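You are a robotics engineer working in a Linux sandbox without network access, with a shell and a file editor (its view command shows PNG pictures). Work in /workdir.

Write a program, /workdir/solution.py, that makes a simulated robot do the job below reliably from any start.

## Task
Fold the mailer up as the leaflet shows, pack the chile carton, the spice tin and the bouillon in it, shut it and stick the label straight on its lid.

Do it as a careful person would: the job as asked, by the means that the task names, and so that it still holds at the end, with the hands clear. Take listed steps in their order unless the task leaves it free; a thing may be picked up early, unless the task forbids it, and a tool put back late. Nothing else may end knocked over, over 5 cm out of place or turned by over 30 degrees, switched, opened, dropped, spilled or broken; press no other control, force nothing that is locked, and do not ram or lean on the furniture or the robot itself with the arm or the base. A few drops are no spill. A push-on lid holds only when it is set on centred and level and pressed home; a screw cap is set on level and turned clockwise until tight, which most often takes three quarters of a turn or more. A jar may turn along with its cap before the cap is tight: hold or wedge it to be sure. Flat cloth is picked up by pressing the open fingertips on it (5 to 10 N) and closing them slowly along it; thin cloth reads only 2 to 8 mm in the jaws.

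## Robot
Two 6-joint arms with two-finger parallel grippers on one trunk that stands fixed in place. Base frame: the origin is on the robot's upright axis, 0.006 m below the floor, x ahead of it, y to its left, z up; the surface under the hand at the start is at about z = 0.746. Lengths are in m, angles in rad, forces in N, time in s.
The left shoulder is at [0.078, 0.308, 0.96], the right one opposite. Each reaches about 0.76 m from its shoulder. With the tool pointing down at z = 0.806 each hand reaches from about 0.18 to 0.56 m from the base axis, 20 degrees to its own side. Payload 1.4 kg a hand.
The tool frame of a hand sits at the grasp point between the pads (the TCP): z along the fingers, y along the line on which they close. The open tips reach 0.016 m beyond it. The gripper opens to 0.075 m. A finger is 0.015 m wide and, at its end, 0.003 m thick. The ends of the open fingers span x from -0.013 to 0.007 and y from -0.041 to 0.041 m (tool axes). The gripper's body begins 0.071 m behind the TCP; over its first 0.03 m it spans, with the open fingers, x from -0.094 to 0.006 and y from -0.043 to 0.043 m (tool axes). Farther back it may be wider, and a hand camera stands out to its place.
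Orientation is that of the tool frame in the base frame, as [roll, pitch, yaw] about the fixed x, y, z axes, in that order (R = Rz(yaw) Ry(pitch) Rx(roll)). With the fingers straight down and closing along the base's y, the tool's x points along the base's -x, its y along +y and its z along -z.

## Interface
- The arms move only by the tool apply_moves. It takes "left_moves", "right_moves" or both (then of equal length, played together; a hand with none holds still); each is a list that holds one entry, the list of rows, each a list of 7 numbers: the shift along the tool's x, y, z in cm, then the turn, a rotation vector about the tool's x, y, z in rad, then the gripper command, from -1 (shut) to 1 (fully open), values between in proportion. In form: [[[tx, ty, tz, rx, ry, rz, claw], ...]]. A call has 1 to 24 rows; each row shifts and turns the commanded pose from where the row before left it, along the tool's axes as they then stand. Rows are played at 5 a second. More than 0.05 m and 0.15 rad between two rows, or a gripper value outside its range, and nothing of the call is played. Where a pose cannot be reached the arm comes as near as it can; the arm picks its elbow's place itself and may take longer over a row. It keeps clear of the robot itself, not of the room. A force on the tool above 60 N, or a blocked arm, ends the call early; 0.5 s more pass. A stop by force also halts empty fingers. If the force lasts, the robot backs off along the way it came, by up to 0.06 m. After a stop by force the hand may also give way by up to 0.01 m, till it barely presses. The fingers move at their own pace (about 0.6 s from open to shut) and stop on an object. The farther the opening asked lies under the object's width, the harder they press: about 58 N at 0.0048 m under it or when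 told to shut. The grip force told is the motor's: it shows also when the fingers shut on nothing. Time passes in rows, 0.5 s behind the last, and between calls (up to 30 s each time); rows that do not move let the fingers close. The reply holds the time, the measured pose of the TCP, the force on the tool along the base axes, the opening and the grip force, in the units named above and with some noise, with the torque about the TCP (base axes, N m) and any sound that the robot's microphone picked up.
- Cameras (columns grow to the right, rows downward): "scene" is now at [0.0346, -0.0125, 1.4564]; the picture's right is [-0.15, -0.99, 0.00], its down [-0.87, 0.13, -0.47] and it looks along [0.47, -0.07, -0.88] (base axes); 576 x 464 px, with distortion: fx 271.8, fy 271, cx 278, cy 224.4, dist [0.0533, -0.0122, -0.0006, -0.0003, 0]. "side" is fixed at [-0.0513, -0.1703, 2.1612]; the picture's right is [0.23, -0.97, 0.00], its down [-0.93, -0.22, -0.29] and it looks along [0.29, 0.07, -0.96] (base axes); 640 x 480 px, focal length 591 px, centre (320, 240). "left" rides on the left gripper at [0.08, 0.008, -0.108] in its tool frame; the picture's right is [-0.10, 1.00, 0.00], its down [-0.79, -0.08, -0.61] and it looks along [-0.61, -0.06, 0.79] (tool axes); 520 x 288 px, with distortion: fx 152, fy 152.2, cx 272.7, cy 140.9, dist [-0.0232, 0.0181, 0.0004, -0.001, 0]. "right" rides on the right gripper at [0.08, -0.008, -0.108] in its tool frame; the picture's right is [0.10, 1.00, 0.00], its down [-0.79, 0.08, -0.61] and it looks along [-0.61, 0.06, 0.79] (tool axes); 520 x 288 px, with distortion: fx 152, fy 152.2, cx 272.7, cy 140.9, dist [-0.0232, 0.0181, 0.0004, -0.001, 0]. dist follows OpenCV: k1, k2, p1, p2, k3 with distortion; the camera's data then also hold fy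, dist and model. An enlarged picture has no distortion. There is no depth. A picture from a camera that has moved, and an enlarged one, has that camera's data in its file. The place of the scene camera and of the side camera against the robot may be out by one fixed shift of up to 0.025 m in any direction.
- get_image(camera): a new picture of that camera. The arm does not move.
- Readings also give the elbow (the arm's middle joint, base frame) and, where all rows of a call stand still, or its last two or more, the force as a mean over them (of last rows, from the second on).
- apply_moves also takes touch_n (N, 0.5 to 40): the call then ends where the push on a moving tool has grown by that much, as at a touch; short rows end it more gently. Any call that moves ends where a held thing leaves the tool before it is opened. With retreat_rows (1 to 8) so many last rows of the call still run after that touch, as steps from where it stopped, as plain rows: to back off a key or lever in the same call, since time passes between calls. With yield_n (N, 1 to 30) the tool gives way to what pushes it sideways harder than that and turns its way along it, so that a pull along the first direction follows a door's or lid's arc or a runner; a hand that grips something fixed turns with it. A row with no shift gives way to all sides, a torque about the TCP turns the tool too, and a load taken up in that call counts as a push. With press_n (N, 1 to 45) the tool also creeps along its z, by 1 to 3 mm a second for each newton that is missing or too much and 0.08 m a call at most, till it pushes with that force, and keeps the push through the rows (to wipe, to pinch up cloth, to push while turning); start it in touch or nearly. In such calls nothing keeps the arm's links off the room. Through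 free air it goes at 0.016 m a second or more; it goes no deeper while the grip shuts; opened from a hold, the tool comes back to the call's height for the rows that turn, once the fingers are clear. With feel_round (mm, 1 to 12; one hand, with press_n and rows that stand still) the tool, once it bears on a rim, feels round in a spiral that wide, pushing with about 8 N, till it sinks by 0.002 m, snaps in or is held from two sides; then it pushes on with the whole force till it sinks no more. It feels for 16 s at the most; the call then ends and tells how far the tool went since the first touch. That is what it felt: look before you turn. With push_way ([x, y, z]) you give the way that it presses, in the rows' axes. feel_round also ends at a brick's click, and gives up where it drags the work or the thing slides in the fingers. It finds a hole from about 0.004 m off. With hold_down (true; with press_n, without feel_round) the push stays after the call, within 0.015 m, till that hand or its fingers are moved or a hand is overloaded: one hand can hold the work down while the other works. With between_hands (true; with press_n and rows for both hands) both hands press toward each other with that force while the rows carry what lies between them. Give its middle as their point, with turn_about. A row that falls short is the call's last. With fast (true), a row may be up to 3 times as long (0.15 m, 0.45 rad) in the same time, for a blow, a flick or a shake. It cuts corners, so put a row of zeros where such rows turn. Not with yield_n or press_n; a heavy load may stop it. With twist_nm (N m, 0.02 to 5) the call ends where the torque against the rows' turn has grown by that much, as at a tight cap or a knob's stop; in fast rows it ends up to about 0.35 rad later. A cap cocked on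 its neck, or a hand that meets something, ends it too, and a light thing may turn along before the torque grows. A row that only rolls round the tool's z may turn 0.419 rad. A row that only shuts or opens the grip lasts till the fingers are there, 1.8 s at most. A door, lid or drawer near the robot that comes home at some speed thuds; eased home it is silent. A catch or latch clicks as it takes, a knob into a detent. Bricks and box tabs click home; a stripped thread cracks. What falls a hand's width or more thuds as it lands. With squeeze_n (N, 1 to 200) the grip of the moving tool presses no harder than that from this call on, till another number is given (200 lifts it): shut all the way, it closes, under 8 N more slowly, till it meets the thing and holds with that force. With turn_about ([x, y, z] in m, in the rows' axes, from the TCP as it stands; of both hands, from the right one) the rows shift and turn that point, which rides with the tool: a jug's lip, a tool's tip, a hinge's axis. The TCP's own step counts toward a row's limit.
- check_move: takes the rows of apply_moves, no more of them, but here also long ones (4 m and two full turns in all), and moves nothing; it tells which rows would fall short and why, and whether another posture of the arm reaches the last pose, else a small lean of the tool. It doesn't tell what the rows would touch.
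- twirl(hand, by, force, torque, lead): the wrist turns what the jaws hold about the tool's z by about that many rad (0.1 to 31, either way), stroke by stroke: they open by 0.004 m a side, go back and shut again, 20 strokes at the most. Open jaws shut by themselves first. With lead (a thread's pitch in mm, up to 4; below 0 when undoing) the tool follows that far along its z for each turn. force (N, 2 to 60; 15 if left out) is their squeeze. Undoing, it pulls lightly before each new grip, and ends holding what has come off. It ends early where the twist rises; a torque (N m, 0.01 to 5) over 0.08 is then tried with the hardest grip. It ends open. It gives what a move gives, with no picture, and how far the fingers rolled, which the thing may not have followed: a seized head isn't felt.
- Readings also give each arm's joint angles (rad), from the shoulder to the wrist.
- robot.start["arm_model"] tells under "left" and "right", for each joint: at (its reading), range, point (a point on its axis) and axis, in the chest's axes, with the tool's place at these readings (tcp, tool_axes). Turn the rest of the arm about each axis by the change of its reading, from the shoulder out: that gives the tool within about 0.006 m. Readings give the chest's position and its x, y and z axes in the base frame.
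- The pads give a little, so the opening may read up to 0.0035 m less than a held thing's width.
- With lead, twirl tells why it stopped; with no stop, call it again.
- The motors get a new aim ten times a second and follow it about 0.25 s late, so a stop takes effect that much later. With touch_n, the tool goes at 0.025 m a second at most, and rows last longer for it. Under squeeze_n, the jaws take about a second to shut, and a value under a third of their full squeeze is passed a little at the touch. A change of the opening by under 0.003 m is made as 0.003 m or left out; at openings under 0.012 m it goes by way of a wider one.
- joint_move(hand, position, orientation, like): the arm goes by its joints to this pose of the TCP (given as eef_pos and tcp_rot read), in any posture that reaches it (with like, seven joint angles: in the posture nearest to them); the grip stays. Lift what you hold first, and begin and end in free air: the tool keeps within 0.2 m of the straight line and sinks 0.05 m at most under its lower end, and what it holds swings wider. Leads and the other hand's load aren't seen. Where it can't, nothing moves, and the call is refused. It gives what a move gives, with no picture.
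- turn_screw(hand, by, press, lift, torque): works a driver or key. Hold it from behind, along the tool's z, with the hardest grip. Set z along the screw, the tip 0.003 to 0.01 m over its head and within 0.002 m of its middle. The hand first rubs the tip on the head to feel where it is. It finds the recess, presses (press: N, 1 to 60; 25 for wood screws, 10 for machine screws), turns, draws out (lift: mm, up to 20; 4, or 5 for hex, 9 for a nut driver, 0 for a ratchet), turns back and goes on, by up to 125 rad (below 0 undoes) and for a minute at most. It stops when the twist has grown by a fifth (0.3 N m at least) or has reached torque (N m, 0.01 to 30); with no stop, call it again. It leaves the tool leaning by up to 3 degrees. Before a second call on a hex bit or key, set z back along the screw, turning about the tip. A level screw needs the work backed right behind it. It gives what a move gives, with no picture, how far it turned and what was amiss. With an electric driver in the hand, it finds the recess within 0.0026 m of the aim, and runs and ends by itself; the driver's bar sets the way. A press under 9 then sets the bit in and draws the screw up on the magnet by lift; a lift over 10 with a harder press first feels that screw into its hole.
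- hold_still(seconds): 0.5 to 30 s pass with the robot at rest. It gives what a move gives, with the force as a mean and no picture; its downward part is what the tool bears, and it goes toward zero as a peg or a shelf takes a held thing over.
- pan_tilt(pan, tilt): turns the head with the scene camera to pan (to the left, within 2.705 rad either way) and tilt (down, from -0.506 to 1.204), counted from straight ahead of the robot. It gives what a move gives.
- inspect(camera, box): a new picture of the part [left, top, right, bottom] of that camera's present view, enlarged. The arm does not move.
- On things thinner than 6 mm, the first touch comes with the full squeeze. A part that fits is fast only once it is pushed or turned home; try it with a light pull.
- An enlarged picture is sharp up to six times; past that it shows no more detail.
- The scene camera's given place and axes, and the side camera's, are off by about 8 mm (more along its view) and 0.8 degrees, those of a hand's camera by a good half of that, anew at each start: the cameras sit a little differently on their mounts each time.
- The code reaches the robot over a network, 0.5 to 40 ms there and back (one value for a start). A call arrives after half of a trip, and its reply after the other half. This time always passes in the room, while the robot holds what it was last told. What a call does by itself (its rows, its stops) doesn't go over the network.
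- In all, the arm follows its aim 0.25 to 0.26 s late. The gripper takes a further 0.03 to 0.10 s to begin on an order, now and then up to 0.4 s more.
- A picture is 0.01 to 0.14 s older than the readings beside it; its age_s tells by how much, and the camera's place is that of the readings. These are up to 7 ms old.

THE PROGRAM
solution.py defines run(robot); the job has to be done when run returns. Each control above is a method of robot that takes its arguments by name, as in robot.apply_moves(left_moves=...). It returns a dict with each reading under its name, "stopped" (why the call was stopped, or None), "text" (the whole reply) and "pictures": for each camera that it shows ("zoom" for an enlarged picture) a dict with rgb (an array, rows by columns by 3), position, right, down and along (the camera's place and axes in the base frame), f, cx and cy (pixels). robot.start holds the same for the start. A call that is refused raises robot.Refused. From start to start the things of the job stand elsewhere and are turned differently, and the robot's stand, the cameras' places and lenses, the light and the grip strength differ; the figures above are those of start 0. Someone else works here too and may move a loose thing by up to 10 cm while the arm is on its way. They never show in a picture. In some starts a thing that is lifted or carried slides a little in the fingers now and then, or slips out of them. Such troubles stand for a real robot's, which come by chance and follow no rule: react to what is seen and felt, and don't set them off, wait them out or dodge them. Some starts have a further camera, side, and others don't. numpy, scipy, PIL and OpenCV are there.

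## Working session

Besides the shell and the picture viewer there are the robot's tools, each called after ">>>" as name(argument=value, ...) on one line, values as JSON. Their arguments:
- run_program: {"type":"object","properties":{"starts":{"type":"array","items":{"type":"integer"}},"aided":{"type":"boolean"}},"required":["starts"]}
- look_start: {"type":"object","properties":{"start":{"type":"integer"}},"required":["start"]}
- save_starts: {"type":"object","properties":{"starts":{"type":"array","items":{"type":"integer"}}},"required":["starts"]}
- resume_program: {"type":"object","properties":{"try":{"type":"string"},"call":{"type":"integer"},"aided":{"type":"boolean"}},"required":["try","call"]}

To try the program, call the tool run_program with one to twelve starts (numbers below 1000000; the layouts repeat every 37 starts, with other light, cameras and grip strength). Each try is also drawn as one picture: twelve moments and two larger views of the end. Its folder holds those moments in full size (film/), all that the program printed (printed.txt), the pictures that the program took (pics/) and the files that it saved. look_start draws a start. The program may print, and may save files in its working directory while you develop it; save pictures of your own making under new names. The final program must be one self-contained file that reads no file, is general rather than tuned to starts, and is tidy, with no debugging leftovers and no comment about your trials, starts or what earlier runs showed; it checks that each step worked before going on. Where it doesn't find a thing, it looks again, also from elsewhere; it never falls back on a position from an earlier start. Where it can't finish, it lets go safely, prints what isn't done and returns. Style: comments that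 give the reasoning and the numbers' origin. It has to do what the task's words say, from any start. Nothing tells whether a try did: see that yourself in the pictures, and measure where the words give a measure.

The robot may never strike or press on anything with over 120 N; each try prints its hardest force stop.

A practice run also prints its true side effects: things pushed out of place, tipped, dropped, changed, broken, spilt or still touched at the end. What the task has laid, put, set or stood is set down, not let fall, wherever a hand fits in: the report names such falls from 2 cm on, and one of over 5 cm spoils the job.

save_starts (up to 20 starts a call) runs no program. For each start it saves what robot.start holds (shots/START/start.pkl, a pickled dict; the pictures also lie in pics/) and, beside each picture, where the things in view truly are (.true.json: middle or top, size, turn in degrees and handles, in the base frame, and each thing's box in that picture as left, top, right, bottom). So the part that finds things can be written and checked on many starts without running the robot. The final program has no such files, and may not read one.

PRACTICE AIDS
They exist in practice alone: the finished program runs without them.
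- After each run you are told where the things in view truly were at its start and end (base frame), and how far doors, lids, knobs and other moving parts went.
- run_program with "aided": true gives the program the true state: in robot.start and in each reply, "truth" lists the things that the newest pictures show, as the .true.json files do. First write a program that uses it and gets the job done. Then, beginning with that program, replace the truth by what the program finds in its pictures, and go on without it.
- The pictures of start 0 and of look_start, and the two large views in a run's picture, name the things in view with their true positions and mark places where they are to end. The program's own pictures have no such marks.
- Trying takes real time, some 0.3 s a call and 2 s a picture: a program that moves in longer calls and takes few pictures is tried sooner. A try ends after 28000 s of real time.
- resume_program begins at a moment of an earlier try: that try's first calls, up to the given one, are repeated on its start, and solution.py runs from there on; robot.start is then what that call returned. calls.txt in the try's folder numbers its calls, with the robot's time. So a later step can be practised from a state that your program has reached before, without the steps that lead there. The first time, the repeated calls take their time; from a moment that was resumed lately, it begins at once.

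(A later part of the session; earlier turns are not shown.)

```bash
cd /workdir && cat src/35_plan.py src/45_job.py dev.py devgeo.py devjob.py; cat exp/f6.py; cat mk last
```

```text
# ------------------------------------------------------------- keeping clear

def hand_surface():
    """Points (m) all over a shut hand and its camera, and for each the finger it moves with (-1, 1; 0 for none)."""
    points = []
    for back in (1, 8, 16, 26, 36, 46, 54, 64, 76):        # each finger is a plate with one straight and one slanting edge
        slant, thick = np.interp(back, (0, 54, 64), (-6, -58, -94)), np.interp(back, (0, 16, 66), (2.3, 5.5, 25))
        points += [(x, side * y, -back, side) for x in np.linspace(slant, 6, int((6 - slant) / 13) + 2)
                   for side in (-1, 1) for y in (0, thick)]
    points += [(x, y, -back, 0) for back in (87, 102, 117) for x in np.linspace(-95, 5, 8) for y in np.linspace(-44, 44, 7)
               if back == 87 or abs(y) == 44 or x in (-95, 5)]
    points += [(x, y, -back, 0) for x in (68, 85, 102) for y in (-28, -9, 9, 28) for back in (116, 135, 155)]
    points += [(x, y, -130, 0) for x in (20, 36, 52) for y in (-15, 15)]
    return np.array(points)[:, :3] * MM, np.array(points)[:, 3:] * EY / 2


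HAND_POINTS, HAND_SPREAD = hand_surface()
FINGERS = [np.flatnonzero(side * HAND_SPREAD[:, 1] > 0) for side in (-1, 1)]
# Balls (tool axes; centre and radius) that cover a hand, for keeping the arms apart. With those of the wrist
# and forearm in arm_balls they were sized to agree with check_move.
HAND_BALLS = np.array([(0, 0, 0, 12), (-25, 0, -40, 33), (-75, 19, -75, 27), (-75, -19, -75, 27), (-10, 16, -80, 31),
                       (-10, -16, -80, 31), (86, 0, -125, 24), (36, 0, -120, 20), (-44, 0, -130, 34),
                       (-45, 0, -175, 34)]) * MM
WRIST_BALLS = slice(8, None)


def arm_balls(arm, q):
    tool, joints, _ = arm.chain.links(q)
    motor = joints[4] + 0.85 * (joints[4] - carry(tool, arm.chain.wrist))
    others = [joints[3], motor, (3 * joints[3] + joints[2]) / 4, (joints[3] + joints[2]) / 2]
    return np.vstack([carry(tool, HAND_BALLS[:, :3]), others]), np.append(HAND_BALLS[:, 3], (0.049, 0.03, 0.03, 0.03))


def sides_of(corners):
    """Outward normals of a convex polygon's sides, and their distances from the origin."""
    corners = corners[:, :2]
    runs = np.roll(corners, -1, axis=0) - corners
    normals = runs[:, ::-1] * (1, -1) / np.linalg.norm(runs, axis=1, keepdims=True)
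    normals *= np.sign(np.sum((corners - corners.mean(0)) * normals, axis=1, keepdims=True))
    return normals, np.sum(corners * normals, axis=1)


PANEL_SIDES = {name: sides_of(panel[3]) for name, panel in PANELS.items()}


class Block:
    """A box-shaped thing: its pose and half its size."""

    def __init__(self, pose, size):
        self.pose, self.half = pose, np.divide(size, 2)

    def distance(self, points):
        beyond = np.abs(carry(inverse(self.pose), points)) - self.half
        return np.linalg.norm(np.maximum(beyond, 0), axis=-1) + np.minimum(beyond.max(-1), 0)


class Flap:
    """A panel of the mailer where it stands."""

    def __init__(self, name, pose):
        self.name, self.back = name, inverse(pose)

    def distance(self, points):
        """The points start with a hand's. Card is thin, so a finger that has points on both sides counts as through."""
        local, (normals, offsets) = carry(self.back, points), PANEL_SIDES[self.name]
        beside, above = (local[:, :2] @ normals.T - offsets).max(1), local[:, 2]
        gaps = np.hypot(np.maximum(beside, 0), above)
        for finger in FINGERS if gaps.min() < 10 * MM else ():
            facing = finger[beside[finger] < 0]
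            if len(facing) and above[facing].min() < 0 < above[facing].max():
                through = facing[above[facing] * (above[facing].max() + above[facing].min()) <= 0]
                gaps[through] = -np.minimum(gaps[through], -beside[through])
        return gaps - CARD / 2


def raised_flaps(mailer, folds=None):
    frames = mailer.folded(folds)
    return [Flap(name, mailer.pose @ frames[name]) for name, panel in PANELS.items()
            if max(panel[3] @ frames[name][2, :3]) + frames[name][2, 3] > 8 * MM]


# The plate that carries the arms juts out over the table. The hands also stay out from under it.
PLATE = Block(frame(pos=(0, 0, 0.82)), (0.32, 1.1, 0.2))


def shortfall(gaps, wanted):
    """By how many mm the nearest gap is under the wanted one; further such gaps add a little, to show the way out."""
    short = np.maximum(wanted - gaps / MM, 0)
    return short.max(initial=0) + 0.03 * short.sum()


class Room:
    """All that the arms have to keep clear of."""

    def __init__(self, mailer, table):
        self.mailer, self.table, self.things = mailer, table, {}

    @staticmethod
    def body_strains(balls, radii, others, kind=""):
        apart = (np.linalg.norm(balls[:, None] - others[0], axis=-1) - others[1]).min(1) - radii
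        return {kind + "plate": shortfall(PLATE.distance(balls) - radii, 17), kind + "arm": shortfall(apart, 22)}

    def strains(self, arm, pose, q, opening, flaps, others, touch={}):
        """How much (about mm) a hand's pose and its arm's posture lack of the wanted gaps. `others` are the other arm's balls;
        `touch` tells for things and flaps how many mm of the fingers may touch them."""
        balls, radii = arm_balls(arm, q)
        points = np.vstack([carry(pose, HAND_POINTS + opening * HAND_SPREAD), balls[WRIST_BALLS]])
        sizes = np.append(np.zeros(len(HAND_POINTS)), radii[WRIST_BALLS])
        behind = np.append(-HAND_POINTS[:, 2] / MM, np.full(len(radii[WRIST_BALLS]), 200))
        out = self.body_strains(balls, radii, others)
        out["table"] = shortfall((points[:, 2] - sizes)[behind > 40] - self.table, 12)
        for name, thing in [*self.things.items(), *((flap.name, flap) for flap in flaps)]:
            gaps, beyond = thing.distance(points) - sizes, behind - touch.get(name, -50)
            if gaps.min() < 8 * MM:
                out[name] = max(out.get(name, 0), shortfall(gaps[beyond > 0], np.minimum(beyond[beyond > 0] / 7, 8)))
        return out


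def search(cost, free, start=None):
    """The values of the `free` settings, each (preferred, least, most), that cost least: a pattern search from
    the preferred ones, and from random ones as long as these leave a real strain."""
    best, low, high = np.array(list(free.values()), float).reshape(-1, 3).T
    preferred, span, random = best.copy(), high - low, np.random.default_rng(0)

    def total(values):
        return cost(dict(zip(free, values))) + 4 * np.sum(((values - preferred) / span) ** 2)

    def descend(values):
        least = total(values)
        for share in (0.2, 0.1, 0.05, 0.025):
            moved = least > 0.3
            while moved:
                moved = False
                for change in np.vstack([np.diag(span), -np.diag(span)]) * share:
                    tried = np.clip(values + change, low, high)
                    if (tried != values).any() and (worth := total(tried)) < least - 0.02:
                        values, least, moved = tried, worth, True
        return least, values

    least, best = descend(preferred if start is None else np.array([start[name] for name in free]))
    for _ in range(2):
        if least > 7:
            worth, values = descend(min(random.uniform(low, high, (40, len(span))), key=total))
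            if worth < least:
                least, best = worth, values
    return dict(zip(free, best))


# ------------------------------------------------------------ planned moves

NO_PUSH = np.zeros(3)


class Manoeuvre:
    """Steps for one arm that depend on some settings, each (preferred, least, most), which planning may vary."""

    def __init__(self, arm, make, touch={}, **free):
        self.arm, self.make, self.touch, self.free = arm, make, touch, free
        self.settings = None

    def steps(self):
        return self.make(**self.settings)


class Mover:
    """Plans and plays moves that keep clear of the room and of the other arm."""

    def __init__(self, hands, room):
        self.hands, self.room, self.mailer = hands, room, room.mailer
        self.left, self.right = hands.left, hands.right

    def other(self, arm):
        return self.left if arm is self.right else self.right

    def balls_of(self, arm, steps=None):
        """The balls that cover an arm along some steps, or else as it stands and as it is commanded."""
        postures = [arm.roughly(step.pose)[0] for step in steps or ()] or [arm.aim, arm.aim + arm.lead_for(arm.aim, arm.push)]
        return [np.concatenate(part) for part in zip(*(arm_balls(arm, q) for q in postures))]

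    def strains(self, arm, steps, touch={}, beside=None):
        """The worst strains along some steps. `beside` are steps that the other arm takes meanwhile or later."""
        other, opening, worst = self.other(arm), (arm.claw + 1) * 0.0375, {}
        others = self.balls_of(other, beside)
        swept = [flap for step in beside or () if step.folds for flap in raised_flaps(self.mailer, step.folds)]
        for step in steps:
            opening = opening if step.opening is None else step.opening
            q, margin = arm.roughly(step.pose)
            flaps = raised_flaps(self.mailer, step.folds) + (swept if step is steps[-1] else [])
            strains = self.room.strains(arm, step.pose, q, opening, flaps, others, touch)
            if step.push is not None and np.linalg.norm(step.push) > 5:
                # The robot checks its commanded posture, which under a firm push is well off the true one.
                strains |= self.room.body_strains(*arm_balls(arm, q + arm.lead_for(q, step.push)), others, "pushing ")
            for name, strain in (strains | {"reach": 150 * max(0.12 - margin, 0)}).items():
                worst[name] = max(worst.get(name, 0), strain)
        return worst

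    def plan(self, manoeuvre, beside=None):
        """Choose a manoeuvre's settings; gives the strain that is left."""
        def cost(settings):
            return sum(self.strains(manoeuvre.arm, manoeuvre.make(**settings), manoeuvre.touch, beside).values())

        manoeuvre.settings = search(cost, manoeuvre.free, manoeuvre.settings)
        return cost(manoeuvre.settings)

    def rest_pose(self, arm):
        return frame(pointing(-EZ, -EX), (0.3, -arm.sign * 0.36, self.room.table + 0.2))

    def way_strain(self, arm, poses, opening):
        """The worst strain on the way through some poses, going by the joints."""
        flaps, others = raised_flaps(self.mailer), self.balls_of(self.other(arm))
        solved = [arm.roughly(pose) for pose in poses]
        worst, angles = 300 * max(0.05 - min(margin for _, margin in solved), 0), [arm.aim] + [q for q, _ in solved]
        for a, b in zip(angles, angles[1:]):
            for q in np.linspace(a, b, int(np.abs(b - a).max() / 0.08) + 3)[1:-1]:
                worst = max(worst, sum(self.room.strains(arm, arm.chain.pose(q + arm.offsets) @ TIP, q, opening, flaps, others).values()))
        return worst

    def travel(self, arm, pose, opening=None):
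        """Go through free air to a pose, by the first way that is clear or else by the clearest."""
        here, rest, random = arm.goal, self.rest_pose(arm), np.random.default_rng(0)
        width = max((arm.claw + 1) * 0.0375, opening or 0)

        def aside(at, back=0.09, shift=(0, 0, 0)):
            return shifted(at @ frame(pos=-back * EZ), shift)

        def anywhere(at):
            return aside(at, random.uniform(0, 0.12), random.uniform((-0.08, -0.08, 0), (0.03, 0.08, 0.12)))

        ways = [[], [aside(pose)], [aside(here)], [aside(here), aside(pose)], [aside(here), rest, aside(pose)]]
        ways += [[anywhere(here), *[rest][:count % 2], anywhere(pose)] for count in range(24)]
        least, best = np.inf, None
        for way in ways:
            strain = self.way_strain(arm, way + [pose], width) + 0.3 * len(way)
            if strain < least:
                least, best = strain, way
            if least < 2:
                break
        steps = [Step(p, opening=opening) for p in best + [pose]]
        self.travelled = least
        return self.hands.move({arm: steps}, pace=0.04, by_joints=True, rest=0)

    def park(self, *arms):
        for arm in arms:
            self.travel(arm, self.rest_pose(arm))

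    def reach(self, arm, step):
        return self.travel(arm, step.pose, step.opening)

    def move(self, arm, steps, tag="", **options):
        return self.hands.move({arm: steps}, **options)

    def wait(self, seconds):
        self.hands.robot.hold_still(seconds=seconds)


# ---------------------------------------------------------------- dev helpers
import pickle, os, time, sys
from PIL import Image
np.set_printoptions(precision=4, suppress=True, linewidth=170)
class Rec:
    def __init__(s, robot, n=0):
        s.r = robot; s.start = robot.start; s.Refused = robot.Refused; s.n = n; s.log = []; s.last = robot.start
    def __getattr__(s, name):
        def f(**k):
            try: r = getattr(s.r, name)(**k)
            except s.Refused as e: print('  !! refused',s.n,name,e); raise
            if name=='check_move': return r
            s.n += 1; s.last = r
            e=extra(r)
            if e and name not in ('get_image','inspect'): print('  !!',s.n,name,*e)
            return r
        return f
SHORT={'front wall':'F','back wall':'B','lid':'lid','tuck flap':'tuck'}
for _s in SIDES:
    for _a,_b in (('front ear','fe'),('back ear','be'),('outer wall','o'),('wall top','t'),('inner wall','i'),('lid wing','w')): SHORT[_s+' '+_a]=_s[0].upper()+_b
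def read_pose(r,s): return frame(Rotation.from_euler('xyz',r[s+'_tcp_rot']).as_matrix(), r[s+'_eef_pos'])
SEEN={}
def changed(k,v):
    if isinstance(v,str) and SEEN.get(k)==v or not isinstance(v,str) and abs(SEEN.get(k,0)-v)<1.25: return False
    SEEN[k]=v; return True
def tru(r):
    if 'truth' not in r: return ''
    t={x['name']:x for x in r['truth']}; m=t.get('mailer')
    M=f"M{[round(c*1000) for c in m['centre']]}/{m['yaw']:.0f}/{m['tilt']} " if m else ''
    return (M if changed('M',M) else '')+' '.join(f"{b}{t['mailer '+a]['now']:.{int(abs(t['mailer '+a]['now'])<10)}f}" for a,b in SHORT.items() if 'mailer '+a in t and changed(b,t['mailer '+a]['now']))
def extra(r): return [l for l in r['text'].split('\n') if not l.startswith(('time:','left_','right_','chest ','head pan','stops so far')) and 'joints allow' not in l]
def TM(r):
    t={x['name']:x for x in r['truth']}; c=np.array(t['mailer']['centre']); a=[t['mailer']['yaw']*DEG]
    for n,o in (('right outer wall',0),('left outer wall',np.pi),('back wall',-np.pi/2),('front wall',np.pi/2)):
        if 'mailer '+n in t: d=t['mailer '+n]['pivot']-c; a.append(a[0]+wrap(np.arctan2(d[1],d[0])+o-a[0]))
    return frame(turn(EZ,np.mean(a)),c)
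LOG=[]
_play=Hands.play
def _logged(self,rows,**o):
    st=_play(self,rows,**o); r=self.robot.last
    for a in rows: LOG.append(dict(n=self.robot.n,side=a.side,q=a.q,aim=a.aim,cmd=a.chain.solve(a.command)[0],way=a.way,F=a.force,T=r[a.side+'_torque'],g=a.weight_torques(a.q),links=a.chain.links(a.q),push=a.push))
    return st
Hands.play=_logged
def devcal(robot,h,M,n=18):
    rng=np.random.default_rng(1); c=M[:3,3]; shots=[]; tips={}
    home={a:frame(pointing(-EZ,-EX),[0.27,-a.sign*.34,0.98]) for a in h.arms.values()}
    for a in home: a.claw=-1
    h.move(home,by_joints=True,pace=.035)
    for a in home:
        sg=-a.sign; poses=[]; views=[]; lags=[]
        while len(poses)<n:
            z=np.array([rng.uniform(-.5,.8),-sg*rng.uniform(-.4,1.0),-1]); b=np.pi-sg*rng.uniform(-1.2,2.4)
            T=frame(pointing(z,np.array([np.cos(b),np.sin(b),0])),c+[rng.uniform(-.08,.12),sg*rng.uniform(-.03,.2),rng.uniform(.045,.12)])
            q,mg=a.angles_for(T)
            if mg<.15 or carry(T,[.1,0,-.136])[0]<.22 or carry(T,[0,0,-.2])[0]<.24: continue
            poses.append((T,q))
        while poses:
            T,q=poses.pop(int(np.argmin([np.abs(q-a.aim).max() for T,q in poses])))
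            h.move({a:T},by_joints=True,pace=.035,rest=2)
            v=View(robot.get_image(camera=a.side)['pictures'][a.side]).balance(); views.append(v)
            mount=inverse(a.told@TIP)@v.told
            if shots and shots[-1][0] is a: v.pose=v.told@corr
            C=locate_camera(v,M); lags.append((a.way,a.chain.solve(a.command)[0]-a.q))
            if C is None: print('fail'); continue
            corr=inverse(v.told)@v.pose
            shots.append((a,a.q,a.way,mount,inverse(M)@v.pose,C))
        p=np.array([.0055,0,-.0005]); v.pose=mount; near=v.project(p); ap=finger_apex(views,near); print(near,ap)
        v.pose=np.eye(4); tips[a]=[(p,v.rays([ap])[0])]
        h.move({a:home[a]},by_joints=True,pace=.035)
    M2,lo=fit_errors(shots,M,tips); print(np.round(lo,1),(inverse(M)@M2)[:3,3])
    for a in home: a.goal=a.true_pose(a.aim,a.way)
    return M2
class X:
    """experiment helper: all in mailer frame, mm"""
    def __init__(s, robot):
        s.r=Rec(robot); s.h=Hands(s.r); s.L=s.h.left; s.R=s.h.right; s.k=0
        s.cams={c:View(p) for c,p in robot.start['pictures'].items()}
        for v in s.cams.values(): v.rgb=None
        s.T0=TM(robot.start); s.M=s.M0=devcal(s.r,s.h,s.T0)
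    def P(s,p,along,edge,tool=(0,0,0)):
        return s.M@frame(pointing(along,edge),np.array(p)*MM)@frame(pos=-np.array(tool)*MM)
    def go(s,paths,tag='',settle=False,tool=(0,0,0),**k):
        for a,p in paths.items():
            for T in (p if isinstance(p,list) else [p]):
                q,m=a.angles_for(getattr(T,'pose',T))
                if m<0.03: print('  LIMIT',tag,a.side,q,m)
        st=s.h.move(paths,**k)
        if settle: s.h.settle(*paths)
        if tag or st: s.show(tag,paths,tool)
    def show(s,tag,arms,tool=(0,0,0)):
        f=lambda T:np.round(carry(inverse(s.M)@T,np.array(tool)*MM)*1000,1)
        print(s.r.n,tag,*[f"{a.side[0]}{np.round(f(a.goal)).astype(int)} e{np.round(f(a.pose)-f(a.goal)).astype(int)} F{np.round(a.force@s.M[:3,:3]).astype(int)}" for a in arms],tru(s.r.last))
    def snap(s,cam='side',at=(0,20,30),w=260):
        if cam in SIDES and w!=260: p=s.r.inspect(camera=cam,box=[int(at[0]-w),int(at[1]-w*.55),int(at[0]+w),int(at[1]+w*.55)])['pictures']['zoom']
        elif cam in SIDES: p=s.r.get_image(camera=cam)['pictures'][cam]
        else:
            v=s.cams[cam]; P=carry(s.M,np.array(at)*MM); c=v.project(P); h=w*MM*v.focal[0]/np.linalg.norm(P-v.pose[:3,3])
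            p=s.r.inspect(camera=cam,box=[int(b) for b in np.clip((c[0]-h,c[1]-h*.75,c[0]+h,c[1]+h*.75),0,[*v.size,*v.size])])['pictures']['zoom']
        im=p['rgb'].copy(); cv2.putText(im,str(s.r.n),(5,25),0,.8,(255,255,0),2); s.k+=1; Image.fromarray(im).save(f's{s.k:02d}.png')
    def ang(s,n):
        t={a['name']:a for a in s.r.last['truth']}
        return t['mailer '+n]['now'] if 'mailer '+n in t else np.nan
    def sync(s): s.M=s.M0@inverse(s.T0)@TM(s.r.last)
    def save(s,name):
        r=s.r; s.n=r.n; s.r=s.h.robot=None; pickle.dump({**s.__dict__,'h':None,'L':s.L.__dict__|{'chain':s.L.chain.__dict__},'R':s.R.__dict__|{'chain':s.R.chain.__dict__},'cams':{c:v.__dict__ for c,v in s.cams.items()}},open(name+'.pkl','wb')); s.r=s.h.robot=r; print('CHECKPOINT',name,r.n)
    @staticmethod
    def load(robot,path):
        def mk(c,d): o=c.__new__(c); o.__dict__.update(d); return o
        s=mk(X,pickle.load(open('/workdir/runs/'+path+'.pkl','rb'))); s.L,s.R=mk(Arm,s.L),mk(Arm,s.R); s.k=0
        for a in (s.L,s.R): a.chain=mk(Chain,a.chain); a.__dict__.setdefault('push',np.zeros(3)); a.set_errors(a.errors)
        s.cams={c:mk(View,d) for c,d in s.cams.items()}; s.r=Rec(robot,s.n)
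        s.h=mk(Hands,dict(robot=s.r,arms={'left':s.L,'right':s.R},left=s.L,right=s.R,clicks=0)); return s
def done(): pickle.dump(LOG,open('log.pkl','wb')); print(' '*3000)
def tipsnap(x,arm,part,w=26,cam=None):
    cam=cam or arm
    if not hasattr(x,'mounts'): x.mounts={}
    if cam.side not in x.mounts:
        v=View(x.r.get_image(camera=cam.side)['pictures'][cam.side]); v.rgb=None; x.mounts[cam.side]=(inverse(cam.told@TIP)@v.told@small_pose(cam.errors[MOUNT_ERROR]),v.__dict__)
    m,d=x.mounts[cam.side]; v=View.__new__(View); v.__dict__.update(d); v.pose=cam.pose@m
    x.snap(cam.side,v.project(carry(arm.pose,np.array(part)*MM)),w)
class Fake:
    """offline robot: goes exactly where it is told"""
    class Refused(Exception): pass
    def __init__(s,start):
        s.start=pickle.load(open(f'/workdir/shots/{start}/start.pkl','rb')); s.T={k:read_pose(s.start,k) for k in SIDES}; s.w={k:.075 for k in SIDES}; s.t=0
    def reply(s):
        r={'stopped':None,'text':'time: 0','time':s.t}
        for k in SIDES: r|={k+'_eef_pos':s.T[k][:3,3],k+'_tcp_rot':Rotation.from_matrix(s.T[k][:3,:3]).as_euler('xyz'),k+'_grip_width':s.w[k],k+'_force':np.zeros(3),k+'_torque':np.zeros(3)}
        return r
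    def apply_moves(s,**k):
        for side in SIDES:
            for row in k.get(side+'_moves',[[]])[0]: s.T[side]=s.T[side]@small_pose([*np.array(row[:3])/100,*row[3:6]]); s.w[side]=(row[6]+1)*.0375
        s.t+=.5+.2*max(len(k.get(side+'_moves',[[]])[0]) for side in SIDES); return s.reply()
    def hold_still(s,seconds): s.t+=seconds; return s.reply()
# ---- dev: job on truth
SIZES_=('chile carton','spice tin','bouillon','label feeder')
class DevJob(Mover):
    verbose=True
    @staticmethod
    def of(x):
        m=Mailer(x.M,getattr(x,'angles',None)); j=DevJob(x.h,Room(m,x.M0[2,3]-.0015)); j.x=x; j.dry=False; j.verbose=False; j.look(); return j
    @staticmethod
    def fake(pos=(.42,0),yaw=-90,angles=None):
        j=DevJob(Hands(Rec(Fake(31))),Room(Mailer(frame(turn(EZ,yaw*DEG),(*pos,.74)),angles),.7385)); j.dry=True; j.x=type('N',(),dict(snap=lambda *a,**k:None,save=lambda *a:None))()
        j.hands.move({a:j.rest_pose(a) for a in (j.left,j.right)},by_joints=True)
        return j
    def look(s,expect={}):
        s.mailer.angles|=expect
        if s.dry: return
        s.x.sync(); s.mailer.pose=s.x.M
        for t in s.x.r.last['truth']:
            if 'now' in t: s.mailer.angles[t['name'][7:]]=t['now']
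            if t['name'] in SIZES_: s.room.things[t['name']]=Block(frame(turn(EZ,t['yaw']*DEG),t['centre']),t['size'])
        s.x.angles=s.mailer.angles
    def plan(s,m,beside=None):
        t=time.process_time(); c=Mover.plan(s,m,beside)
        if m.free and (s.verbose or c>6): print('  plan',m.arm.side[0],m.make.__qualname__.split('.')[0],' '.join(f'{k}={v:.2g}' if abs(v)<1 else f'{k}={v:.0f}' for k,v in m.settings.items()),'|',*[f'{SHORT.get(k,k)}:{v:.0f}' for k,v in s.strains(m.arm,m.steps(),m.touch,beside).items() if v>1],f'({time.process_time()-t:.0f}s)')
        return c
    def travel(s,arm,pose,opening=None):
        st=Mover.travel(s,arm,pose,opening)
        if s.travelled>5 or st: print('  travel',arm.side[0],round(s.travelled),st or '')
        return st
    def move(s,arm,steps,tag='',**k):
        st=Mover.move(s,arm,steps,**k)
        if not s.dry and (tag or st): s.x.show(tag,[arm])
        return st
def run(robot):
    x=X.load(robot,'037_start31/back'); j=DevJob.of(x); j.verbose=True
    x.snap(at=(0,0,30),w=150)
    fold_sides(j,[0])
    if j.mailer.angles['right front ear']>70: fold_sides(j,[1,2,3])
    done()
#!/bin/bash
cat src/[0-9]*.py dev.py devgeo.py devjob.py "$@" > solution.py && python3 -c "import ast;ast.parse(open('solution.py').read())"; rm -f tmp/a.png tmp/b.png
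#!/bin/bash
# print the newest run's output and montage its snaps into tmp/a.png
d=$(ls -d runs/* | tail -1); echo $d; grep -v '^ *$' $d/printed.txt | sed 's/  */ /g' | cut -c1-${W:-230}; rm -f tmp/a.png
ls $d/s[0-9]*.png >/dev/null 2>&1 && python3 tmp/mont.py tmp/a.png ${1:-3} $d/s[0-9]*.png; date
```

View /workdir/start0/pics/000_side.png

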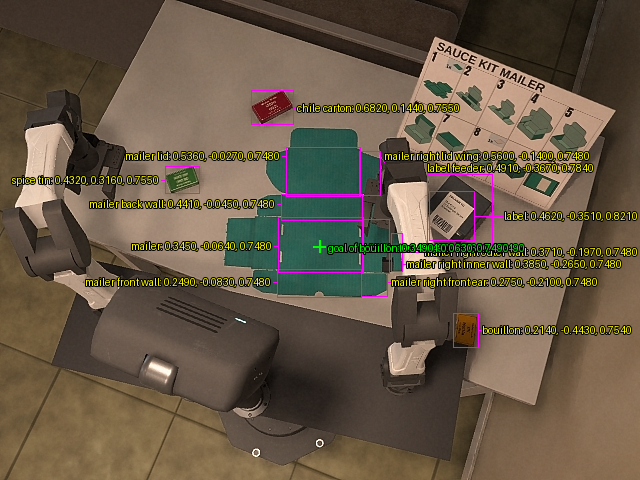

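View /workdir/runs/003_start0/leaf.png

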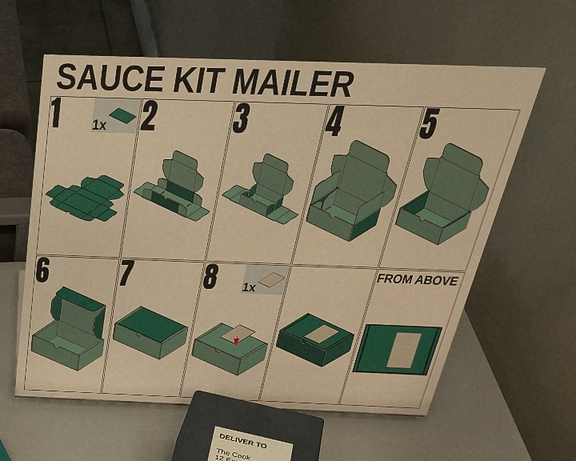

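```bash
cd /workdir && W=130 ./last 3 | tail -62
```

```text
 plan l ear_push out=51 back=0.45 spin=126 last_out=37 last_back=11 last_spin=48 | Lfe:4 (4s)
146 ear l[-62 -38 29] e[ 0 -7 -4] F[-1 1 2] M[378, 1, 738]/-90/0 F80 Lfe152
148 off l[-123 -27 86] e[0 0 1] F[ 1 0 -1] F78 Lfe87
 plan l ear_push out=53 back=-15 spin=43 last_out=27 last_back=26 last_spin=-58 | Lbe:3 (1s)
151 ear l[-62 40 31] e[-1 4 0] F[-1 0 1] B72 Lbe145 Lw10
153 off l[-123 29 89] e[1 1 0] F[ 0 0 -1] Lbe83
 plan l side_lift y=0 lean=5 | (0s)
155 land l[-218 0 2] e[-2 0 1] F[-6 -2 6] 
156 lift l[-217 0 24] e[ 3 0 -1] F[-5 0 -2] Lo4.7 Lt4.2 Li3.8
157 under l[-218 0 0] e[ 0 -1 2] F[-5 -2 7] Lo0.7 Lt1.3 Li1.3
158 in l[-202 0 32] e[-13 -1 -8] F[-2 -3 1] Lo4.9 Lt3.3 Li2.9
159 up l[-65 0 112] e[ 1 1 -2] F[-4 -2 1] Lfe105 Lbe100 Lo93 Lt12 Li10
161 off l[-157 0 150] e[1 1 4] F[ 0 0 -1] Lfe87 Lbe83 Lt1.3 Li1.4
CHECKPOINT side1 165
 plan r side_lift y=0 lean=5 | (0s)
 plan r side_roll y=-5 back=15 | (0s)
 plan l hold_for x=0 y=0 out=30 back=15 spin=0 | (0s)
168 hold l[0 0 3] e[-2 -5 -7] F[ 1 2 19] Lo49
 plan r side_lift y=0 lean=5 | (0s)
170 land r[218 0 2] e[ 2 -4 2] F[ 7 -2 7] 
171 lift r[218 -4 26] e[-5 0 0] F[ 5 0 -1] Ro5.7 Rt5.3 Ri4.9
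172 under r[218 0 2] e[-1 -2 2] F[ 6 -1 6] Ro0.7 Rt1.3 Ri1.3
173 in r[202 0 34] e[12 -2 -8] F[ 2 -3 1] Ro5.4 Rt3.6 Ri3.2
174 up r[ 65 0 114] e[-1 -1 -4] F[ 3 -3 1] Rfe106 Rbe100 Ro93 Rt12 Ri10
176 off r[157 0 152] e[2 1 1] F[ 0 0 -1] Rfe90 Rbe82 Rt1.3 Ri1.4
 plan r side_roll y=-5 back=15 | (0s)
178 roll r[186 -5 83] e[ 0 -2 -3] F[ 0 0 -1] Ro56
179 roll r[140 -5 103] e[-1 -2 -3] F[ 0 -1 -2] Rbe86 Ro80
180 roll r[ 94 -5 102] e[-2 -3 -5] F[ 3 -3 2] Rfe119 Rbe105 Ro95 Rt17 Ri13
181 roll r[87 -5 96] e[-4 -3 -5] F[ 3 -3 2] F77 Rfe121 Rbe107 Rt32
182 roll r[83 -5 87] e[-4 -2 -6] F[ 2 -2 3] Rbe109 Rt38 Ri25
183 roll r[83 -5 77] e[-2 -2 -4] F[ 3 -3 5] F75 Rfe118 Rt31 Ri47
184 roll r[82 -5 67] e[ 1 -2 2] F[ 2 -3 9] Rfe112 Rbe106 Rt23 Ri66
185 roll r[83 -5 54] e[-1 -2 12] F[ 2 -2 17] Rt21 Ri71
186 roll r[85 -5 43] e[-4 -2 22] F[ 2 -3 21] Ri74
187 roll r[89 -5 33] e[-10 -1 30] F[ 2 -4 27] Rt18 Ri76
188 roll r[93 -5 25] e[-11 -1 37] F[ 3 -6 30] Rfe103 Rbe100 Ro94 Rt7.8 Ri90
189 roll r[99 -5 20] e[-14 -2 40] F[ 2 -6 30] Rfe100 Rbe98 Rt5.4 Ri95
190 shut r[100 -5 16] e[-8 -3 43] F[ 5 -7 32] Rfe91 Rbe90 Ro90 Rt-2.5 Ri112
193 off r[100 -5 86] e[0 1 1] F[ 0 0 -1] B75 Rfe89 Rbe83 Ro68 Rt13 Ri76
CHECKPOINT side2 197
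 plan l side_roll y=-5 back=15 | (0s)
 plan r hold_for x=12 y=16 out=23 back=29 spin=14 | Ri:9 (6s)
 travel r 6 
200 hold r[12 16 3] e[ 11 -10 -7] F[ 3 -4 27] Ro54 Rt11 Ri68
 plan l side_roll y=-5 back=15 | (0s)
202 roll l[-194 -5 76] e[ 0 0 -2] F[ 0 0 -2] Lo51
203 roll l[-144 -5 102] e[ 3 0 -4] F[ 1 0 -1] Lbe86 Lo78
204 roll l[-94 -5 102] e[ 0 0 -5] F[-4 -2 2] Lfe109 Lbe107 Lo95 Lt15 Li12
205 roll l[-87 -5 96] e[ 0 -1 -4] F[-4 -2 2] Lfe111 Lbe109 Lt30
206 roll l[-83 -5 87] e[ 2 -1 -5] F[-3 -2 2] Lt48
207 roll l[-83 -5 77] e[ 1 -1 -3] F[-2 -1 5] Lt50 Li25
208 roll l[-82 -5 67] e[-2 -1 -1] F[-2 -1 5] Lfe108 Lbe106 Lt40 Li51
209 roll l[-83 -5 54] e[-1 -1 7] F[-2 -1 12] Lfe105 Lbe103 Lt32 Li67
210 roll l[-85 -5 43] e[ 0 -1 16] F[-1 -2 16] Lfe103 Lbe101 Lo93 Lt26 Li77
211 roll l[-89 -5 33] e[ 6 0 22] F[-2 -2 21] Lfe100 Lbe99 Lt20 Li87
212 roll l[-93 -5 25] e[ 7 0 27] F[-1 -3 24] Lfe92 Lbe91 Lo91 Lt6.4 Li110
213 roll l[-99 -5 20] e[ 9 1 30] F[-2 -5 26] Lfe90 Lbe90 Lt9.2 Li113
214 shut l[-100 -5 16] e[ 8 1 34] F[-3 -5 28] F76 Lt13
217 off l[-100 -5 86] e[2 0 2] F[ 0 0 -1] F78 B78 Lfe87 Lbe83 Lo54 Lt24 Li68
CHECKPOINT side3 221
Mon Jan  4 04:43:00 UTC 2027
```

```bash
cd /workdir && grep -v '^ *$' runs/037_start31/printed.txt | sed 's/  */ /g' | cut -c1-140 | head -40; grep -v '^ *$' runs/038_start31/printed.txt | sed 's/  */ /g' | cut -c1-140 | head -16
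```

```text
80 hold l[ 0 10 3] e[ -8 -11 -16] F[ 4 1 26] M[431, -6, 738]/-78/0 
82 land r[ 61 -113 2] e[-2 3 2] F[ 1 -11 4] 
83 lift r[ 59 -110 13] e[ 1 0 -4] F[ 2 -8 -4] F4.5
84 under r[ 61 -113 2] e[-2 2 2] F[ 0 -9 5] F1.2
85 first r[ 61 -105 32] e[-2 -3 -6] F[ 0 -6 -5] F20
87 over r[ 61 -10 34] e[1 0 4] F[ 2 -8 10] F142 Lfe-15 Rfe-15
89 off r[ 61 -79 48] e[ 0 -2 -2] F[-1 2 -1] F81 Lfe-5.7 Rfe-5.7
CHECKPOINT front 92
94 at r[ 30 -73 40] e[-1 -2 -4] F[0 0 1] 
96 tipped r[ 4 -125 71] e[ 2 1 -2] F[-1 3 -1] M[381, 2, 774]/-88/11 F78 Ro2.3 Rt1.3
99 in l[-104 176 7] e[ 4 -2 3] F[ 0 3 -1] 
102 down r[ -8 -130 84] e[-1 4 2] F[ 0 0 -1] M[380, 1, 746]/-90/4 F83 B1.8 Lw2.7
105 hold r[0 0 3] e[ 9 -4 -12] F[ 2 0 21] M[381, 0, 738]/-91/0 B6.9 lid2.9 Lw9.8 Ro0.8
106 up l[-70 106 133] e[-2 -5 -1] F[-1 5 -2] M[382, 0, 738]/-91/0 B76 lid8.9 Lw12
107 down l[-75 180 80] e[0 0 0] F[ 0 -2 2] B45 lid2.8 Lw14
 plan l raise_back_wall ahead=-5 down=0.78 | reach:13 (5s)
112 hold r[138 0 3] e[ 4 -7 -8] F[ 4 -4 33] M[377, 1, 741]/-90/2 B41
 plan l raise_back_wall ahead=-7 down=0.85 | reach:12 (4s)
114 over l[-70 11 41] e[ 1 -12 5] F[0 3 5] M[377, 1, 738]/-90/0 lid10 Lbe-14 Lw10 Rbe-14
118 off l[-170 107 128] e[ 1 -1 0] F[ 2 -3 1] B81 Lbe-2.6 Rbe-2.6
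CHECKPOINT back 122
 !! 125 apply_moves left hand out of reach, approached as far as the arm can: row 4 (row 4: the arm would meet the robot's body; short by 0.
126 hold l[-6 -9 -3] e[3 7 7] F[-5 -1 8] lid1.3
127 hold l[0 0 3] e[-5 -6 -4] F[ 1 0 11] 
129 ear r[ 62 -35 26] e[ 53 -33 -11] F[22 -5 21] M[378, 1, 742]/-89/2 F111 Lo2.2 Rfe27 Ro-9.3 Rt7.3
131 off r[123 -24 82] e[0 1 2] F[ 0 0 -1] M[378, 2, 738]/-89/0 F83 Lo0.7 Rfe11 Ro0.5 Rt1.2
134 ear r[62 37 27] e[-5 7 4] F[ 2 -2 1] B71 Rbe151
136 off r[123 25 84] e[0 0 1] F[ 0 0 -1] Rbe87
CHECKPOINT side0 140
143 hold r[0 0 3] e[ 9 -7 -7] F[ 5 -2 27] 
145 ear l[-62 -35 26] e[-63 -35 5] F[-27 -4 32] F99 Lfe22 Lo-1.4 Lt1.9
147 off l[-123 -24 82] e[0 2 4] F[ 0 0 -1] F83 Lfe7.9 Lo-0.0
149 ear l[-62 41 32] e[2 4 3] F[-2 -2 1] B68 Lbe148
151 off l[-123 30 90] e[0 1 0] F[ 0 0 -1] Lbe84
153 land l[-218 0 2] e[-1 -1 1] F[-6 0 6] 
154 lift l[-217 -1 25] e[4 0 1] F[-4 0 -2] F80 Lo3.3 Lt7.5 Li6.9
155 under l[-218 0 1] e[ 0 -2 2] F[-6 -1 7] Lo0.7 Lt1.3 Li1.3
156 in l[-206 0 14] e[-12 -2 -2] F[-4 -1 4] 
157 up l[-65 0 112] e[ 8 -1 -1] F[-2 -3 0] F66 Lfe9.9
159 off l[-157 0 150] e[1 0 4] F[ 0 0 -1] Li-0.4
 plan r ear_push out=49 back=10 spin=110 last_out=55 last_back=14 last_spin=28 | Rfe:3 (2s)
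 plan r ear_push out=53 back=-9 spin=43 last_out=27 last_back=26 last_spin=-58 | Rbe:3 (4s)
 plan l hold_for x=0 y=7 out=30 back=21 spin=-44 | (1s)
126 hold l[0 7 3] e[-3 -7 -8] F[-2 -3 23] M[377, 1, 738]/-90/0 F82 B81 lid1.3 Lfe-5.7 Lbe-2.6 Rfe-5.7 Rbe-2.6
 plan r ear_push out=49 back=10 spin=110 last_out=55 last_back=14 last_spin=28 | Rfe:3 (1s)
129 ear r[ 62 -35 26] e[ -1 -11 -6] F[2 1 2] F78 Rfe158
131 off r[123 -24 82] e[-1 0 -1] F[-1 0 -1] Rfe90
 plan r ear_push out=53 back=-10 spin=43 last_out=27 last_back=26 last_spin=-58 | Rbe:3 (1s)
134 ear r[62 36 27] e[-2 4 4] F[1 0 1] B73 Rbe144
136 off r[123 25 84] e[ 0 -1 -2] F[-1 0 -1] Rbe82
CHECKPOINT side0 140
 plan l ear_push out=51 back=0.45 spin=126 last_out=37 last_back=11 last_spin=48 | Lfe:4 (6s)
 plan l ear_push out=53 back=-15 spin=43 last_out=27 last_back=26 last_spin=-58 | Lbe:3 (3s)
 plan l side_lift y=0 lean=5 | (0s)
 plan r hold_for x=0 y=0 out=30 back=15 spin=0 | (0s)
143 hold r[0 0 3] e[10 -7 -7] F[ 5 -3 27] 
```

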